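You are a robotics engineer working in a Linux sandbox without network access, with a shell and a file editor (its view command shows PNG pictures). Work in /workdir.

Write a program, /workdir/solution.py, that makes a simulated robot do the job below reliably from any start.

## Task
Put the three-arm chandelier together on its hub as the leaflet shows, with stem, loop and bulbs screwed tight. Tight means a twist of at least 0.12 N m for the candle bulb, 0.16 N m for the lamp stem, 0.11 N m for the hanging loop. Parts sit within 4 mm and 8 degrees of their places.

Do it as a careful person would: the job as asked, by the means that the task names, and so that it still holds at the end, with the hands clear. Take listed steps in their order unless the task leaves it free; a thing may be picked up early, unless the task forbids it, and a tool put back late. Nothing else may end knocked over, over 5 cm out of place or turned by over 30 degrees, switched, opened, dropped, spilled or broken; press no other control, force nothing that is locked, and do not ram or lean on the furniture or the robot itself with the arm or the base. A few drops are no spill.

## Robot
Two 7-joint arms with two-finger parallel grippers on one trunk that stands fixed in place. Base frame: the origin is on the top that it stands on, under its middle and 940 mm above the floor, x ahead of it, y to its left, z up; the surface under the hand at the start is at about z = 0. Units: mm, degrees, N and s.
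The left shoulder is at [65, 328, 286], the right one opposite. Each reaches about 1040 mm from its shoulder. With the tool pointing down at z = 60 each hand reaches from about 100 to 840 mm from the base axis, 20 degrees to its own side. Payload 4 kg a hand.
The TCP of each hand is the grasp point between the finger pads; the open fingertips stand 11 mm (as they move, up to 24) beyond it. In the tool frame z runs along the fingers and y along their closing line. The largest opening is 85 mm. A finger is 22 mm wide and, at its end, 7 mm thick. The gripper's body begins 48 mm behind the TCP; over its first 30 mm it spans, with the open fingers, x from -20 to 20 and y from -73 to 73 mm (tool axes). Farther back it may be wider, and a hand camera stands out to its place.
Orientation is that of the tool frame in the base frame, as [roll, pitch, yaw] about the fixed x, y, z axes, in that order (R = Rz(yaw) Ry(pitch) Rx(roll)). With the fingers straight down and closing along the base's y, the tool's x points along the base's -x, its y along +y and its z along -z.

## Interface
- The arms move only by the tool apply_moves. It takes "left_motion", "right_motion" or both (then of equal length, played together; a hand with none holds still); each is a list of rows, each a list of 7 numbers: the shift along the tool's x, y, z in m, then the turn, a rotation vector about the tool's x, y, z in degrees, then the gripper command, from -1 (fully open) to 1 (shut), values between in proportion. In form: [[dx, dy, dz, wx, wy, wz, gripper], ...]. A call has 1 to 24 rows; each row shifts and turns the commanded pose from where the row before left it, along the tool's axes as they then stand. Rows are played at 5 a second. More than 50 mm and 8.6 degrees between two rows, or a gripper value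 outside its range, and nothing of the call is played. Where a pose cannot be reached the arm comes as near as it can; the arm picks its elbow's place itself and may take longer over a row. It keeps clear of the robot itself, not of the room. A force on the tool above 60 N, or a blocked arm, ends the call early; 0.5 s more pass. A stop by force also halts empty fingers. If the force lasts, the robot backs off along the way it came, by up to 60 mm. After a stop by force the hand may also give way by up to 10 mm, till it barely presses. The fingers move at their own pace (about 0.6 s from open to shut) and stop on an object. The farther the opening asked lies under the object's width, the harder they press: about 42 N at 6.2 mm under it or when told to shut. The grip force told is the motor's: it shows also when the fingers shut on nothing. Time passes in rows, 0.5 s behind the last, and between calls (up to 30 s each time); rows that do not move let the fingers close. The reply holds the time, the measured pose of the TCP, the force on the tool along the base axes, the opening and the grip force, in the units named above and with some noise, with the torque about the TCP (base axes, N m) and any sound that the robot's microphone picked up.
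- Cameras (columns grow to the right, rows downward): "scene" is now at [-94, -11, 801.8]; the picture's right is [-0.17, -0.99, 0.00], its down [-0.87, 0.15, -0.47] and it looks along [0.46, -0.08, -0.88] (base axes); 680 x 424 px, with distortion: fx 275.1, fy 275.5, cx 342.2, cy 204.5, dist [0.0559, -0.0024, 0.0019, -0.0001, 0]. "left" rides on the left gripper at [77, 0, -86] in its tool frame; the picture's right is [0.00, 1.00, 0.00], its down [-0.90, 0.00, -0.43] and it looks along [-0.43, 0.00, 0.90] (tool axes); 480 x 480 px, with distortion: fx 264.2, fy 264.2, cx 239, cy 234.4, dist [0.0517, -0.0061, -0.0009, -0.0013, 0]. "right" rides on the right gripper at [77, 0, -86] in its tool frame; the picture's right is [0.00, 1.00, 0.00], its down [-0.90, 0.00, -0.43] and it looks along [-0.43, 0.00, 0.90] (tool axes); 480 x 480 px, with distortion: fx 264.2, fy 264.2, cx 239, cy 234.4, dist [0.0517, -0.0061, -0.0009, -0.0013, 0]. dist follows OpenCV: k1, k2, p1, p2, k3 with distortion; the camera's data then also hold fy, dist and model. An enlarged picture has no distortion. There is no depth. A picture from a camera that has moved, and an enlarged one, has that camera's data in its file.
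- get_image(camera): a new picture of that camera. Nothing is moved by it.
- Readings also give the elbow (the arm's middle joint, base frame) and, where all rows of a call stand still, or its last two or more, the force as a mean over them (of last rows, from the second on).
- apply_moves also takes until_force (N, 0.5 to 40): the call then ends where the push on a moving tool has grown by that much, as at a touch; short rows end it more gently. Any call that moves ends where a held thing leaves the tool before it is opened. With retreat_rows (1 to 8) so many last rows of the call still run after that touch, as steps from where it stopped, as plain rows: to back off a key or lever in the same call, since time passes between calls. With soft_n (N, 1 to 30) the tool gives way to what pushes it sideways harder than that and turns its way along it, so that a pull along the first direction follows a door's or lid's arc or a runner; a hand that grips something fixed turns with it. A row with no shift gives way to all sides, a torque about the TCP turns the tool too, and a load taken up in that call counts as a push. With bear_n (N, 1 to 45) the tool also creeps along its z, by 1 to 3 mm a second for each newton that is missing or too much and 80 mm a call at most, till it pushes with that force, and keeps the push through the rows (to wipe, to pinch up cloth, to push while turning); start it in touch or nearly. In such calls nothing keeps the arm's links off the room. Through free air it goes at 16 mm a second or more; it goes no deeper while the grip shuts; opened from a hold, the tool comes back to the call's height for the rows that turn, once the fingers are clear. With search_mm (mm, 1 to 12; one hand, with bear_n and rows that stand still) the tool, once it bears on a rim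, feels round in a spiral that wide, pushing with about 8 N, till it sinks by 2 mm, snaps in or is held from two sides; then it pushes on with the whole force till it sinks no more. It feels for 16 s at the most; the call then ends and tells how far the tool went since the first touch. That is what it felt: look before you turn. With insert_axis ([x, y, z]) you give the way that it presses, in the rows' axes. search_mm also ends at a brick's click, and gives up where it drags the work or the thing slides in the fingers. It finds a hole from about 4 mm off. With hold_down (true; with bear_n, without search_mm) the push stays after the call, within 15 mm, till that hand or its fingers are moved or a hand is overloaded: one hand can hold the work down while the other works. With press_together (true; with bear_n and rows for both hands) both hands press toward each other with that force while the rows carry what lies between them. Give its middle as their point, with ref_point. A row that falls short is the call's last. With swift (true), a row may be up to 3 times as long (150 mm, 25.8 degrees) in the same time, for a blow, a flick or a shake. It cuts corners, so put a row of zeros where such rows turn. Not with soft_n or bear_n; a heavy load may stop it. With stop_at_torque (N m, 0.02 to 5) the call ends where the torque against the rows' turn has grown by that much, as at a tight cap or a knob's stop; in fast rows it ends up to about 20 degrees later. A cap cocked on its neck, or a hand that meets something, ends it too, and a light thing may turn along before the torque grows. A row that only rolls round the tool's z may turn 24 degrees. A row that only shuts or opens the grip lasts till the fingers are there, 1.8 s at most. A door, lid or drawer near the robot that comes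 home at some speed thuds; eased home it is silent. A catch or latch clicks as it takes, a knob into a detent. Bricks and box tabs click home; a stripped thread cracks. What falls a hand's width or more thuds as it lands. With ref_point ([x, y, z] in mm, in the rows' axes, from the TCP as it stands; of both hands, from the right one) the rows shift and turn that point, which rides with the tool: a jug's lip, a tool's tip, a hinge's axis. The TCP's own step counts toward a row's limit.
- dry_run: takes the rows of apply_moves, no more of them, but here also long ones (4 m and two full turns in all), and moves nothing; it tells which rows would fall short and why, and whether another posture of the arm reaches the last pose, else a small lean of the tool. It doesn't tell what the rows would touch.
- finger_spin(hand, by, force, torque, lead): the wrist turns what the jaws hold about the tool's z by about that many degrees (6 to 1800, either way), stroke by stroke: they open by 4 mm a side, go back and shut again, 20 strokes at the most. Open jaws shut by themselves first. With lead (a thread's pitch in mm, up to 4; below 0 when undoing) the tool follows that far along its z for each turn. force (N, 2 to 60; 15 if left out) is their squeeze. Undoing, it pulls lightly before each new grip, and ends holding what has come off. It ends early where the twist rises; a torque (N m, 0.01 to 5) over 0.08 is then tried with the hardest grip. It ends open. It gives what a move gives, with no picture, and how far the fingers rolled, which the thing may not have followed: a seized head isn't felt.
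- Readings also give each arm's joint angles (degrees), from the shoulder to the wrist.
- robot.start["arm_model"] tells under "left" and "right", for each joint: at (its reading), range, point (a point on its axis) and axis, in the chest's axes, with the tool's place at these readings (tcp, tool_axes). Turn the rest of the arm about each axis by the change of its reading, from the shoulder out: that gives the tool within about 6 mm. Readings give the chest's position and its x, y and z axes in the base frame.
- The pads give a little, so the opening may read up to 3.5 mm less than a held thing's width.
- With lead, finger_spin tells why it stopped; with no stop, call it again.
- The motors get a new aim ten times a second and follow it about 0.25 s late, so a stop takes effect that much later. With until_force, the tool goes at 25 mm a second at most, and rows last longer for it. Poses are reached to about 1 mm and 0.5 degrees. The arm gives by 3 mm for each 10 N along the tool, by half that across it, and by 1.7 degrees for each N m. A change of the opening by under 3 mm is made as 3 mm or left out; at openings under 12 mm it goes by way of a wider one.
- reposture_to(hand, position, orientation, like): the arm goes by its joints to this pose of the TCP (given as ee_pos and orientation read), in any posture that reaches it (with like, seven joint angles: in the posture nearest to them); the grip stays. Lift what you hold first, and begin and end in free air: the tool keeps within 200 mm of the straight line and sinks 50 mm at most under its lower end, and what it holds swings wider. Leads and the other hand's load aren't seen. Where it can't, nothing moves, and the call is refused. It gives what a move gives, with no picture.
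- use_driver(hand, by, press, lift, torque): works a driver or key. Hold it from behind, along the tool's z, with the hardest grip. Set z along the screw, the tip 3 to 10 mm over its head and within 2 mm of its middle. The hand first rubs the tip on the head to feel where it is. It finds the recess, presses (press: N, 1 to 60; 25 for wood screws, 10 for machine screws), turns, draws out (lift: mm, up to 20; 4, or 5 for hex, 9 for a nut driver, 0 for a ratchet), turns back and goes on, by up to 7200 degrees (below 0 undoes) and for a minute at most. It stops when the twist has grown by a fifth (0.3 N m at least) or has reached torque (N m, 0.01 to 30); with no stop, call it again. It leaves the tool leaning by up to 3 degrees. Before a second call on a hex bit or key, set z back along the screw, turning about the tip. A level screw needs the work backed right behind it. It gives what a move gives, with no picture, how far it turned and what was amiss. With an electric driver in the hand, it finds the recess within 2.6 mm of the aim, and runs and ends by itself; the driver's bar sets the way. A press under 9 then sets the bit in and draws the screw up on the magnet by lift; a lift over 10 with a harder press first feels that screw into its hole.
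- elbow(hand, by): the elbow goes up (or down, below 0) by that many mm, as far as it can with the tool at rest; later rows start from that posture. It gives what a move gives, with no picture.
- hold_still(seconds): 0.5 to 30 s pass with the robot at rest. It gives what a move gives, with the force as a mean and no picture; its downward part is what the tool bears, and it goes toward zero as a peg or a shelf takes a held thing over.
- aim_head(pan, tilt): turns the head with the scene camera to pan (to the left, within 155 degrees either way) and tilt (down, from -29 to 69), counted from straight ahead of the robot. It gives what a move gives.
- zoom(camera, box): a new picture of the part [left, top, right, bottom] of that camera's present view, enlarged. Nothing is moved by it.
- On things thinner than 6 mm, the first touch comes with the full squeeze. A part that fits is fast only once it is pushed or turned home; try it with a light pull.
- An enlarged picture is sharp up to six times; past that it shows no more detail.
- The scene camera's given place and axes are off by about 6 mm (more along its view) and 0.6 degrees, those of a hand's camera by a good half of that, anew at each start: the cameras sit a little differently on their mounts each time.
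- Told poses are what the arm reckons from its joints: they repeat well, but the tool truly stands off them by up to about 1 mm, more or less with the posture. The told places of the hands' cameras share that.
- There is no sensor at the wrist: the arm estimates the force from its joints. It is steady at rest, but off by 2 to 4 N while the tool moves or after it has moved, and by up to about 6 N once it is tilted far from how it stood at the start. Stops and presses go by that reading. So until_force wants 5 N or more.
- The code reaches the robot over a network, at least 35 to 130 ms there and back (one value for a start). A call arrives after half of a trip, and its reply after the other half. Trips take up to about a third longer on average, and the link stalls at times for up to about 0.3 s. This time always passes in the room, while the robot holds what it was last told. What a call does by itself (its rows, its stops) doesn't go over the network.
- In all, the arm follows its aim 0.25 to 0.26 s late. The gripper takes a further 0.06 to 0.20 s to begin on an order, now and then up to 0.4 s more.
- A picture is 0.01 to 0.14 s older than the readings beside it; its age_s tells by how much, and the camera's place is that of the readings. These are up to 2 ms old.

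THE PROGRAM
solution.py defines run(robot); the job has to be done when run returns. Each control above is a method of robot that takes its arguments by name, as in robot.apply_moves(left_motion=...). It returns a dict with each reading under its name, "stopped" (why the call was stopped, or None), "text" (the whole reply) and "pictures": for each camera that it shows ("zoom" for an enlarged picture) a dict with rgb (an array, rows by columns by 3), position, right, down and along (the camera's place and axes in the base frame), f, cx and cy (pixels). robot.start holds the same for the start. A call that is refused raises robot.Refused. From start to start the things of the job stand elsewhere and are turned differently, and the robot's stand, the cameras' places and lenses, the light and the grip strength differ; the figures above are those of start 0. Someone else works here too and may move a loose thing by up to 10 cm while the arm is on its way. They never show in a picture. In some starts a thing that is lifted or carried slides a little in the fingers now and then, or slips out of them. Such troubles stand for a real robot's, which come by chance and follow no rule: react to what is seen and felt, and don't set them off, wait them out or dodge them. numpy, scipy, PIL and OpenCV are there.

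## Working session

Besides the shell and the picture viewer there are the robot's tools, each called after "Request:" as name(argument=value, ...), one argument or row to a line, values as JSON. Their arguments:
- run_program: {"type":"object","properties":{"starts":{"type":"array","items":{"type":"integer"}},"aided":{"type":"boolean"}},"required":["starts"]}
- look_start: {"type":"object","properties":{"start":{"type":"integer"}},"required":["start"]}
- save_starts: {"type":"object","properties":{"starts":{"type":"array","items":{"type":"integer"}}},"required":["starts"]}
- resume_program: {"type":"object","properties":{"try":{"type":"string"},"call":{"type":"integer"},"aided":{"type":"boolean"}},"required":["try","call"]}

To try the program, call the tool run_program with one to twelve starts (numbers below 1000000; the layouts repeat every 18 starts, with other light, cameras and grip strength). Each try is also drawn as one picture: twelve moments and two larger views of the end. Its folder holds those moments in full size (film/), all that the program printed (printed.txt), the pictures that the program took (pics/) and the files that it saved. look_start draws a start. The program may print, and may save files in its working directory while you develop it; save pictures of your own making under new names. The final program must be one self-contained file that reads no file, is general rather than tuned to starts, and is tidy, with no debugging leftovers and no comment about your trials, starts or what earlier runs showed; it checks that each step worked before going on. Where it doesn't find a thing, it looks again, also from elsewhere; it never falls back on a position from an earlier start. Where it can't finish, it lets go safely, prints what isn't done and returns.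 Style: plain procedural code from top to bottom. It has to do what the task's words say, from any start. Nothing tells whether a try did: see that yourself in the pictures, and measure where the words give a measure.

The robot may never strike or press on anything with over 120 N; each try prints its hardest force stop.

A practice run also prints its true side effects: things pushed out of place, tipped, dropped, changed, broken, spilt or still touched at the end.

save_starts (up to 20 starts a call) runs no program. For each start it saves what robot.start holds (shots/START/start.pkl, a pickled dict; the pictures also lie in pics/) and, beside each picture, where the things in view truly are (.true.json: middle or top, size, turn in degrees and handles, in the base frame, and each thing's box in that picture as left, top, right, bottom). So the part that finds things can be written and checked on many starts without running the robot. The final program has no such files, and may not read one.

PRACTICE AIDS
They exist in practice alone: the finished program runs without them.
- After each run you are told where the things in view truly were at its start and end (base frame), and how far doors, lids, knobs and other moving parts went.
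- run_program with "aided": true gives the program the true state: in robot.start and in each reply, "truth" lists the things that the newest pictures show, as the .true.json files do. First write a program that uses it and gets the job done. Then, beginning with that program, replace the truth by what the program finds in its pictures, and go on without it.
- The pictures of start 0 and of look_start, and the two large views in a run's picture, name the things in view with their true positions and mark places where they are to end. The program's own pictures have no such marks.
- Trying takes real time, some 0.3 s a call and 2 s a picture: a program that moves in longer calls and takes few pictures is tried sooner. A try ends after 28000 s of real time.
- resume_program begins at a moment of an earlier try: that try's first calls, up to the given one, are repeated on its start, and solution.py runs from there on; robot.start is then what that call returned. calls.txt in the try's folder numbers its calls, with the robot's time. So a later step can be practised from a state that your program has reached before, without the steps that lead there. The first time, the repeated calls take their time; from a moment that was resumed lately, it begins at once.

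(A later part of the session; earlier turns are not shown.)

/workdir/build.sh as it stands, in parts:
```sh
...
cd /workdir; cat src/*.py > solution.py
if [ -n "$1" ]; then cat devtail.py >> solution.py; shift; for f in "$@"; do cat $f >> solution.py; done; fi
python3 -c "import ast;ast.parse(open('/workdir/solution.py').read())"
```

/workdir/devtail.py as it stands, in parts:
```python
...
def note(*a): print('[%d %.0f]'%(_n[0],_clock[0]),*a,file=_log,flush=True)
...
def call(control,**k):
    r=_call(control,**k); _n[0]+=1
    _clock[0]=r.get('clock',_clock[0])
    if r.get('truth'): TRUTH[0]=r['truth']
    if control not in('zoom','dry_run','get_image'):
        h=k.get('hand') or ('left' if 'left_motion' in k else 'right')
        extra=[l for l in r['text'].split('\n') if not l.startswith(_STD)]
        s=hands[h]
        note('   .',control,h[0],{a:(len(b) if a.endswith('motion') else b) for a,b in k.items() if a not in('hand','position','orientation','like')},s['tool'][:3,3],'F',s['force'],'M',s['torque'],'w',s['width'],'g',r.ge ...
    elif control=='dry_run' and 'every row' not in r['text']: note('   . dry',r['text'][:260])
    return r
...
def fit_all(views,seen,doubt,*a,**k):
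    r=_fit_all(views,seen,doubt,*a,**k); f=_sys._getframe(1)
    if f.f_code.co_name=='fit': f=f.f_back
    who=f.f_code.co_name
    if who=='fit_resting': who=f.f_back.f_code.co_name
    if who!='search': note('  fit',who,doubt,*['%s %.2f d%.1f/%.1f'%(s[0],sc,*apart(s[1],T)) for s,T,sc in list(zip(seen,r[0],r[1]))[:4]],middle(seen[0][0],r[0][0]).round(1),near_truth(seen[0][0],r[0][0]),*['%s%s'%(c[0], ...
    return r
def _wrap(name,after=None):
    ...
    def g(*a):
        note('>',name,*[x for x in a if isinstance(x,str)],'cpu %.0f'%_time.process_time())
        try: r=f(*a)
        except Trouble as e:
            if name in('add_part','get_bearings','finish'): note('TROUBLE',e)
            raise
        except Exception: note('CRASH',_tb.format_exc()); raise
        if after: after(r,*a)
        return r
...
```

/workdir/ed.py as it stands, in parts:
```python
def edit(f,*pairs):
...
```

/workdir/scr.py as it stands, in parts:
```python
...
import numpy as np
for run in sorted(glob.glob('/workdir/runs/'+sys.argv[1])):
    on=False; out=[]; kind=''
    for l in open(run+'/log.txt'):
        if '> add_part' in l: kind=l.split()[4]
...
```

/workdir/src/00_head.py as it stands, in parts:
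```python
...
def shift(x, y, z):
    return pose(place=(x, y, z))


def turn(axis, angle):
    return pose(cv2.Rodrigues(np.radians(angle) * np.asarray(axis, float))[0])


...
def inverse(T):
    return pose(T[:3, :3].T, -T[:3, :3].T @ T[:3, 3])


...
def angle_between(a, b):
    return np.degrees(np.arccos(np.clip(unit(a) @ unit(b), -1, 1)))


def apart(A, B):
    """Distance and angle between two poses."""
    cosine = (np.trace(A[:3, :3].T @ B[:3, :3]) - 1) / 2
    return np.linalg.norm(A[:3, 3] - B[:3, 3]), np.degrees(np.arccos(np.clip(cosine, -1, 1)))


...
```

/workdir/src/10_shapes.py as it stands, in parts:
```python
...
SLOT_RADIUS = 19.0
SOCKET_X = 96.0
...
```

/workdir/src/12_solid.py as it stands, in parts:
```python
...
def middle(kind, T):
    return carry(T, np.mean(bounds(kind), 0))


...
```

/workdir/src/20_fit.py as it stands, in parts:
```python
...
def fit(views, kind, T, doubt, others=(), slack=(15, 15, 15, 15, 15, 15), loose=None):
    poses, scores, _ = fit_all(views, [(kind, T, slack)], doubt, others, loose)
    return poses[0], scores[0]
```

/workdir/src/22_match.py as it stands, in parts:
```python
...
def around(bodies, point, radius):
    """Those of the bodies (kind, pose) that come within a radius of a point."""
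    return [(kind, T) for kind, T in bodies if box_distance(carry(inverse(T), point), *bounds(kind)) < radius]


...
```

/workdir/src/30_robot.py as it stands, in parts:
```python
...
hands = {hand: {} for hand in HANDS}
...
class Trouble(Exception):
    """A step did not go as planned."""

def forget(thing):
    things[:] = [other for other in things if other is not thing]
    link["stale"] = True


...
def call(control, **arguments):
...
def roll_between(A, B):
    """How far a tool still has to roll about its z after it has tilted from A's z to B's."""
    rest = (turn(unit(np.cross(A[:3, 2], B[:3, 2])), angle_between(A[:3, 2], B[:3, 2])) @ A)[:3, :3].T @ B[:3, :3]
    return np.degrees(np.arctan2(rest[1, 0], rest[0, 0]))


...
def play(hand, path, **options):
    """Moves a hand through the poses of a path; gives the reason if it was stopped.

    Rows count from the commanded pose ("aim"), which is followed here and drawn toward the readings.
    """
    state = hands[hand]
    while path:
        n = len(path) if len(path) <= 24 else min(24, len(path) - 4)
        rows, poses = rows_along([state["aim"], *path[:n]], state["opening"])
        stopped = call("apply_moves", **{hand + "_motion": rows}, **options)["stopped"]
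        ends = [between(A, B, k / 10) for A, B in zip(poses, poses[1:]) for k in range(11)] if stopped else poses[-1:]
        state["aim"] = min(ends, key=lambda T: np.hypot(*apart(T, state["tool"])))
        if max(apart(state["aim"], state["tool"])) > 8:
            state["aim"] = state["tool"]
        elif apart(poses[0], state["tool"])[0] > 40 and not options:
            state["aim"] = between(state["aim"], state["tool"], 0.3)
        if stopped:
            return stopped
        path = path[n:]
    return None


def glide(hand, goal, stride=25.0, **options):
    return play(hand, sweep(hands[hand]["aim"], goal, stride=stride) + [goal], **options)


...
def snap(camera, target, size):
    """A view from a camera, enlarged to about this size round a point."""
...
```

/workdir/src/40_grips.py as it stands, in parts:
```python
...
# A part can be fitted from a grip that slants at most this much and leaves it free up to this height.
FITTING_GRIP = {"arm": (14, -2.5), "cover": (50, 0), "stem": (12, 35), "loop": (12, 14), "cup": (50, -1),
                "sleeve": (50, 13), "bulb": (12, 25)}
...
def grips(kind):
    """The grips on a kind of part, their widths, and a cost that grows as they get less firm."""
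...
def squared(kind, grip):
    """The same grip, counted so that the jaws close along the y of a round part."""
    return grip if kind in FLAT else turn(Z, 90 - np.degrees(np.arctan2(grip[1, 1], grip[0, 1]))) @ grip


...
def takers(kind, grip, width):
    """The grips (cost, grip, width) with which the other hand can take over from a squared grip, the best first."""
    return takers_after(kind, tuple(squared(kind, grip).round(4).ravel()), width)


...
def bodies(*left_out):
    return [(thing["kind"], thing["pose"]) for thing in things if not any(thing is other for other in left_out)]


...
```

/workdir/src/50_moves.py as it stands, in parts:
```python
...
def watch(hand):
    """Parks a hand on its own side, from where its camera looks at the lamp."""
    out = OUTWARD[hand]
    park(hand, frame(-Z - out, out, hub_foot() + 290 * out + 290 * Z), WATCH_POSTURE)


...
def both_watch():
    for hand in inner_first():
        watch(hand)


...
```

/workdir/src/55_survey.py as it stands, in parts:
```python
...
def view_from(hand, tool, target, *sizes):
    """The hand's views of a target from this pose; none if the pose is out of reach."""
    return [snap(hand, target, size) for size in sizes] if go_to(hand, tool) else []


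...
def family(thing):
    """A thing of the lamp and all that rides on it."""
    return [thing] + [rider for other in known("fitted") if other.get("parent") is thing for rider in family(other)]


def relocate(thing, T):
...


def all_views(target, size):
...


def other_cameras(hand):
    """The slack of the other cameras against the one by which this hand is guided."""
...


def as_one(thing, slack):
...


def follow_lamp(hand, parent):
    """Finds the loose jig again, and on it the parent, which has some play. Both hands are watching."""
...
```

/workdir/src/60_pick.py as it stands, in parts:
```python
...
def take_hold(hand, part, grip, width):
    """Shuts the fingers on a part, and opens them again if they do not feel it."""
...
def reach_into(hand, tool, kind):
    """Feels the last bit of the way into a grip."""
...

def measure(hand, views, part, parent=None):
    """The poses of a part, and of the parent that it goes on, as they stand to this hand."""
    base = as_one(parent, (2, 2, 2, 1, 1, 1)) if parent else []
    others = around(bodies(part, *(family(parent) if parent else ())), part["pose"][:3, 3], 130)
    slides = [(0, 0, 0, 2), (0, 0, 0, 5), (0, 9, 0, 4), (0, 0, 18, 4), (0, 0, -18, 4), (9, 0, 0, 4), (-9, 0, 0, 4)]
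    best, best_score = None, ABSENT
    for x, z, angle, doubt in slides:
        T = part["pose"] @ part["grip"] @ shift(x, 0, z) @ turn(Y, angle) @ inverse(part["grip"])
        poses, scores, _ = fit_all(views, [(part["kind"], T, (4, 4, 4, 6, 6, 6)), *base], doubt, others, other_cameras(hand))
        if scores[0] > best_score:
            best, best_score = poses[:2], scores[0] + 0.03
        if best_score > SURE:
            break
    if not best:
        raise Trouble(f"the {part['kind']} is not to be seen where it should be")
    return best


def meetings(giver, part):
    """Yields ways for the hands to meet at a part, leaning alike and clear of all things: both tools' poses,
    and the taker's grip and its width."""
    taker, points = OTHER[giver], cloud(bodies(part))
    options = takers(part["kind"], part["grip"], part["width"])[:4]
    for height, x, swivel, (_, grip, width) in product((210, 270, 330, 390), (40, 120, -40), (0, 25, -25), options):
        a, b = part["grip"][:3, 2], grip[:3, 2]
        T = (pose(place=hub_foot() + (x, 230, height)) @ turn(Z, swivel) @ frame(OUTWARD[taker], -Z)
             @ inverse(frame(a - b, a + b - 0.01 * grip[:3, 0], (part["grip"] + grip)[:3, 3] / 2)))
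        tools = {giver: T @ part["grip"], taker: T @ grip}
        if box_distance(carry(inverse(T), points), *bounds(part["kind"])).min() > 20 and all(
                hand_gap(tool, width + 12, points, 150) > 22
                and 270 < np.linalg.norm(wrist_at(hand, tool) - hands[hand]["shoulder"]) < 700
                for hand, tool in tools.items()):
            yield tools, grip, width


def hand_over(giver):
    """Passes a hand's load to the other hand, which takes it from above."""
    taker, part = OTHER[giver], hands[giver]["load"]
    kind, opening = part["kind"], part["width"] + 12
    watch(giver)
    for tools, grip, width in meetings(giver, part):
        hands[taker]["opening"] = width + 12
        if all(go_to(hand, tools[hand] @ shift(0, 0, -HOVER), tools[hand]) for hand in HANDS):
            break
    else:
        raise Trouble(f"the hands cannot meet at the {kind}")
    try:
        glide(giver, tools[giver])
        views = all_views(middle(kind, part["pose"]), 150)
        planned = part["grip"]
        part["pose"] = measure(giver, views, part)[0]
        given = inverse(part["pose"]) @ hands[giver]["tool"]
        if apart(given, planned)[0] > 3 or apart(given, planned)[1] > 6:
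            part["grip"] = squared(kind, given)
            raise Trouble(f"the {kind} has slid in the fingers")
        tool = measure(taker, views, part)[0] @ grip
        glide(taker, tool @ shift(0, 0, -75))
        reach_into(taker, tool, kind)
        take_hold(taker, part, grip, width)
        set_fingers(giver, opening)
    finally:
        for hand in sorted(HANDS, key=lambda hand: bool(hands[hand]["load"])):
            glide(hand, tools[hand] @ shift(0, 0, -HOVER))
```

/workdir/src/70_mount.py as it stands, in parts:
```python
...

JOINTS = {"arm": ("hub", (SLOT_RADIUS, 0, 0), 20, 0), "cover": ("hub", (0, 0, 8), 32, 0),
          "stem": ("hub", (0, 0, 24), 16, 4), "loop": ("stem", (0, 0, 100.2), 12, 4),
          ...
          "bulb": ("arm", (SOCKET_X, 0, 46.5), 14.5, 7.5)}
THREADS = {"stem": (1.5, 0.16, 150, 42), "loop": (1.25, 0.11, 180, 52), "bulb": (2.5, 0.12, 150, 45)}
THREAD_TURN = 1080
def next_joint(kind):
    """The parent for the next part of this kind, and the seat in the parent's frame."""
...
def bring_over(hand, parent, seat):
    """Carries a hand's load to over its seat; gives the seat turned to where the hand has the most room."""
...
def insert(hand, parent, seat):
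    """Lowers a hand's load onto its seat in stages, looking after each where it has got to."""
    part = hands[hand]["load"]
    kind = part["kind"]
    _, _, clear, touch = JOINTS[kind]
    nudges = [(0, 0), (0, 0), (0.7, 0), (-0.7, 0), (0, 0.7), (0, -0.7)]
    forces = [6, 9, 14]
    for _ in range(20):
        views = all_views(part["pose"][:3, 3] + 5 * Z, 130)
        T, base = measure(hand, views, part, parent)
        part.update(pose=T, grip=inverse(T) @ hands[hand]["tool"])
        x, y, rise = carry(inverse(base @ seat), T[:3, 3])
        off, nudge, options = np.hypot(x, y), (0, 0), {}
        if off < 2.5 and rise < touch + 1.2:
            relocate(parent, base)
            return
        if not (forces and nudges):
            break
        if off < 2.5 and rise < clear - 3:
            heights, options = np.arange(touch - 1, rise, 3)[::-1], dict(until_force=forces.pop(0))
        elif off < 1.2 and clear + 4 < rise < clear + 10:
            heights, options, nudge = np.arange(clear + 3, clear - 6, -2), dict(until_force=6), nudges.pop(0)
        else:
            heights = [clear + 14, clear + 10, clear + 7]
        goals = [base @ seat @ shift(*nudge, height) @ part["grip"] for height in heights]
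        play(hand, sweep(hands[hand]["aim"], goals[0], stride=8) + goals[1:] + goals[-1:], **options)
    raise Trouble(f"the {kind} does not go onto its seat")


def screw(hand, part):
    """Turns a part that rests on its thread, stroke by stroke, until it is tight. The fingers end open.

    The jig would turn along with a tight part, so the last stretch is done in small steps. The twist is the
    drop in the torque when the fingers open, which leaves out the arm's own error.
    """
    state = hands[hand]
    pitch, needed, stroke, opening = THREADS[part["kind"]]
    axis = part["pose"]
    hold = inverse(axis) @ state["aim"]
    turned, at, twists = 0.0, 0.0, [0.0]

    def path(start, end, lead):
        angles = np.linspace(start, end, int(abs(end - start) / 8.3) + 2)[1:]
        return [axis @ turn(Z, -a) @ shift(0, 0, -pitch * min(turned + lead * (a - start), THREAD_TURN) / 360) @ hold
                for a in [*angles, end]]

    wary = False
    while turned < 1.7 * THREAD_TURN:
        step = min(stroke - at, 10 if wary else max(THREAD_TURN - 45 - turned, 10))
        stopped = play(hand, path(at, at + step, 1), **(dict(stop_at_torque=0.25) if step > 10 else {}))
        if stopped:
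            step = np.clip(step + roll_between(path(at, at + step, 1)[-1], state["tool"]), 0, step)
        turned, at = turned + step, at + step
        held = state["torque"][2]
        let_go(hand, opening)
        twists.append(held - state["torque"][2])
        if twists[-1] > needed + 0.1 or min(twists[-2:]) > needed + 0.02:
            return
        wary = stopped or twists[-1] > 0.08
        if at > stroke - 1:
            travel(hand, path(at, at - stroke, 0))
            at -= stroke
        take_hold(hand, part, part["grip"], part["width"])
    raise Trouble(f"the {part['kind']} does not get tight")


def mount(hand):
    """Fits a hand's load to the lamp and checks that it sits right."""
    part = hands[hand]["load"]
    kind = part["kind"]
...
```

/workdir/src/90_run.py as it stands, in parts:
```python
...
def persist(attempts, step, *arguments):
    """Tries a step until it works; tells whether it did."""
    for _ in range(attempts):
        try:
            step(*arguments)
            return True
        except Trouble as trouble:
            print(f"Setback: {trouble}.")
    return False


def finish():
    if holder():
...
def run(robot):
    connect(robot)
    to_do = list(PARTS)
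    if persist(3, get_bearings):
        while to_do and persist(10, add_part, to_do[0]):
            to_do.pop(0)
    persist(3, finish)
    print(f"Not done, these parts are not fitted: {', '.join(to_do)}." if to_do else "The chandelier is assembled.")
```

```bash
cd /workdir && python3 - <<'E'
from ed import edit
edit('src/30_robot.py',
'''        stopped = call("apply_moves", **{hand + "_motion": rows}, **options)["stopped"]
''','''        reply = call("apply_moves", **{hand + "_motion": rows}, **options)
        stopped = reply["stopped"]
''','if max(apart(state["aim"], state["tool"])) > 8:','if "out of reach" in reply["text"] or max(apart(state["aim"], state["tool"])) > 8:',
'def forget','''class Deadlock(Exception):
    """A step failed, and trying it again would do harm."""


def forget''')
edit('src/40_grips.py',('FITTING_GRIP = ','FLAT = '),'''FITTING_GRIP = {"arm": (25, -2.5), "cover": (50, -7), "stem": (30, 20), "loop": (30, 10), "cup": (50, -15),
                "sleeve": (50, 11), "bulb": (30, 18)}
''')
edit('src/60_pick.py',('def measure(','def meetings'),'''def measure(hand, views, part, parent=None):
    """The poses of a part that may have slid in the fingers, and of its parent, as they stand to this hand."""
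    kind, grip, loose, found = part["kind"], part["grip"], other_cameras(hand), []
    others = around(bodies(part), part["pose"][:3, 3], 130)
    slides = sorted(product(range(-20, 21, 10), range(-20, 21, 10), (0, 20, -20)), key=np.linalg.norm)
    for x, z, angle in slides[:1] + slides:
        T = part["pose"] @ grip @ shift(x, 0, z) @ turn(Y, angle) @ inverse(grip)
        found.append(fit(views, kind, T, 5 if found else 2, others, (6,) * 6, loose))
        if found[-1][1] > 0.82:
            break
    T, score = max(found, key=lambda pair: pair[1])
    if score < 0.6:
        raise Trouble(f"the {kind} is not to be seen where it should be")
    if not parent:
        return T, None
    others = around(bodies(part, *family(parent)), T[:3, 3], 130)
    return fit_all(views, [(kind, T, (3,) * 6), *as_one(parent, (2, 2, 2, 1, 1, 1))], 2, others, loose)[0][:2]


def check_grip(hand, T, planned):
    """Notes how a hand's load sits in the fingers, and objects if that is not as planned."""
    part = hands[hand]["load"]
    part.update(pose=T, grip=inverse(T) @ hands[hand]["tool"])
    distance, angle = apart(part["grip"], planned)
    if distance > 3.5 or angle > 7:
        raise Trouble(f"the {part['kind']} has slid in the fingers")


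''',
'''    options = takers(part["kind"], part["grip"], part["width"])[:4]
''','''    given = squared(part["kind"], part["grip"])
    options = takers(part["kind"], given, part["width"])[:4]
''',
'a, b = part["grip"][:3, 2], grip','a, b = given[:3, 2], grip','(part["grip"] + grip)[:3, 3]','(given + grip)[:3, 3]','{giver: T @ part["grip"],','{giver: T @ given,',
('    kind, opening = part["kind"], part["width"] + 12','    watch(giver)'),'''    kind, opening = part["kind"], part["width"] + 12
    part["grip"] = planned = squared(kind, part["grip"])
''',
('        views = all_views(middle(kind, part["pose"]), 150)','        reach_into(taker'),'''        for back in (90, 75):
            views = all_views(middle(kind, part["pose"]), 150)
            check_grip(giver, measure(giver, views, part)[0], planned)
            tool = measure(taker, views, part)[0] @ grip
            glide(taker, tool @ shift(0, 0, -back))
''')
edit('src/70_mount.py',('JOINTS = ','THREADS = '),'''JOINTS = {"arm": ("hub", (SLOT_RADIUS, 0, 0.8), 19.2, 0.3), "cover": ("hub", (0, 0, 8.6), 31.4, 0),
          "stem": ("hub", (0, 0, 23.6), 16.4, 4.4), "loop": ("stem", (0, 0, 100.5), 11.5, 3.8),
          "cup": ("arm", (SOCKET_X, 0, 9.2), 51.8, 0), "sleeve": ("arm", (SOCKET_X, 0, 13.1), 47.9, 0),
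          "bulb": ("arm", (SOCKET_X, 0, 47.2), 13.8, 7.2)}
''',
'''    kind = part["kind"]
    _, _, clear, touch''','''    kind, planned = part["kind"], part["grip"]
    _, _, clear, touch''',
'''        part.update(pose=T, grip=inverse(T) @ hands[hand]["tool"])
''','''        check_grip(hand, T, planned)
''','rise < touch + 1.2','rise < touch + 1.5',
('def screw(',None),'''def screw(hand, part):
    """Turns a part that rests on its thread, stroke by stroke; tells whether it got tight. The fingers end open.

    The jig would turn along with a tight part, so the last stretch is done in small steps. The torque reading is
    rough: a twist counts if it shows against the idle readings, is gone when the fingers open, and comes again.
    """
    state, kind, axis = hands[hand], part["kind"], part["pose"]
    pitch, needed, stroke, opening = THREADS[kind]
    hold = inverse(axis) @ state["aim"]
    upright = turn(Z, np.degrees(np.arctan2(hold[1, 0], hold[0, 0]))) @ grips(kind)[0][0]
    turned, at, idle, proofs = 0.0, 0.0, [state["torque"][2]], []

    def path(by):
        return [axis @ turn(Z, -at - a) @ shift(0, 0, -pitch * min(turned + max(a, 0), THREAD_TURN) / 360) @ hold
                for a in [*np.linspace(0, by, int(abs(by) / 8.1) + 2)[1:], by]]

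    while turned < 1.5 * THREAD_TURN:
        step = min(stroke - at, 3 if proofs else max(THREAD_TURN - 45 - turned, 6))
        if play(hand, path(step), **(dict(stop_at_torque=0.3) if step > 6 else {})):
            step = np.clip(step + roll_between(path(step)[-1], state["aim"]), 0.2, step)
        turned, at, held = turned + step, at + step, state["torque"][2]
        proofs = [angle for angle in proofs if angle > turned - 16]
        if held - np.median(idle) > needed + 0.02 or at > stroke - 3:
            let_go(hand, opening)
            idle.append(state["torque"][2])
            if held - max(np.median(idle), idle[-1]) > needed + 0.02:
                proofs.append(turned)
            if len(proofs) >= (2 if turned > THREAD_TURN - 60 else 4):
                return True
            if at > stroke - 3:
                if hold is not upright:
                    hold = upright
                    glide(hand, path(0)[-1], 5)
                play(hand, path(-stroke))
                at -= stroke
            take_hold(hand, part, hold, part["width"])
    let_go(hand, opening)
    return False


def sits_right(hand, part, parent, seat):
    """Whether a part that the hand has let go of is on its seat, as seen from close by and from both sides."""
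    centre = middle(part["kind"], part["pose"])
    views = [snap(hand, centre, 150)]
    watch(hand)
    try:
        part["pose"], base = measure(hand, views + all_views(centre, 170), part, parent)
    except Trouble:
        forget(part)
        return False
    relocate(parent, base)
    error = inverse(base @ seat) @ part["pose"]
    return np.linalg.norm(error[:3, 3]) < 3.2 and angle_between(error[:3, 2], Z) < 7


def mount(hand):
    """Fits a hand's load to the lamp."""
    part = hands[hand]["load"]
    kind, tight = part["kind"], False
    parent, seat = next_joint(kind)
    both_watch()
    follow_lamp(hand, parent)
    seat = bring_over(hand, parent, seat)
    above = hands[hand]["aim"]
    try:
        insert(hand, parent, seat)
        if kind in THREADS:
            tight = screw(hand, part)
        else:
            let_go(hand, part["width"] + 10)
    finally:
        if hands[hand]["load"]:
            glide(hand, shift(0, 0, above[2, 3] - hands[hand]["aim"][2, 3]) @ hands[hand]["aim"], 5, until_force=12)
        else:
            glide(hand, hands[hand]["aim"] @ shift(0, 0, -70), 15)
    seated = sits_right(hand, part, parent, seat)
    if kind in THREADS and tight != seated:
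        raise Deadlock(f"the {kind} {'has jammed off its seat' if tight else 'does not get tight'}")
    if not seated:
        raise Trouble(f"the {kind} does not sit right")
    part.update(state="fitted", parent=parent)


''')
edit('src/90_run.py','''            print(f"Setback: {trouble}.")
''','''            print(f"Setback: {trouble}.")
        except Deadlock as deadlock:
            print(f"Cannot go on: {deadlock}.")
            break
''','persist(10,','persist(14,')
edit('devtail.py','except Trouble as e:','except (Trouble,Deadlock) as e:',
"extra or '')","extra if extra and not r['stopped'] else '')","r['stopped'] or ''","(r['stopped'] or '')[:90]")
open('devtail.py','a').write('''_let_go=let_go
def let_go(h,o):
    f=_sys._getframe(1); L=f.f_locals; _let_go(h,o)
    if f.f_code.co_name=='screw': note('TW',L['kind'],'%.0f:%.2f/%.2f'%(L['turned'],L['held']-np.median(L['idle']),L['held']-hands[h]['torque'][2]))
''')
E
cat > sm.py <<'E'
# summary of runs:  sm.py GLOB [t]
import re,sys,glob
for run in sorted(glob.glob('/workdir/runs/'+sys.argv[1]),key=lambda r:(r[14:17],int(r.split('start')[-1]))):
    L=open(run+'/log.txt').read().split('\n'); print('==',run[14:],L[-2][:14],'fitted',sum('FITTED' in l for l in L)); tw=[]
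    for l in L:
        if 'TROUBLE' in l or 'CRASH' in l or 'out of reach' in l: print('  ',re.sub(' +',' ',l)[:150])
        if ' TW ' in l: tw.append(l.split()[-1]); kind=l.split()[3]
        elif tw and ('fit ' in l or 'TROUBLE' in l):
            if len(sys.argv)>2: print('    ',kind,*[t.replace('0.','.') for t in tw if int(t.split(':')[0])>1000 or min(map(float,t.split(':')[1].split('/')))>.13])
            tw=[]
E
./build.sh dev; rm -rf runs/025_start*/pics runs/02[34]*/pics
```

```text
(no output)
```

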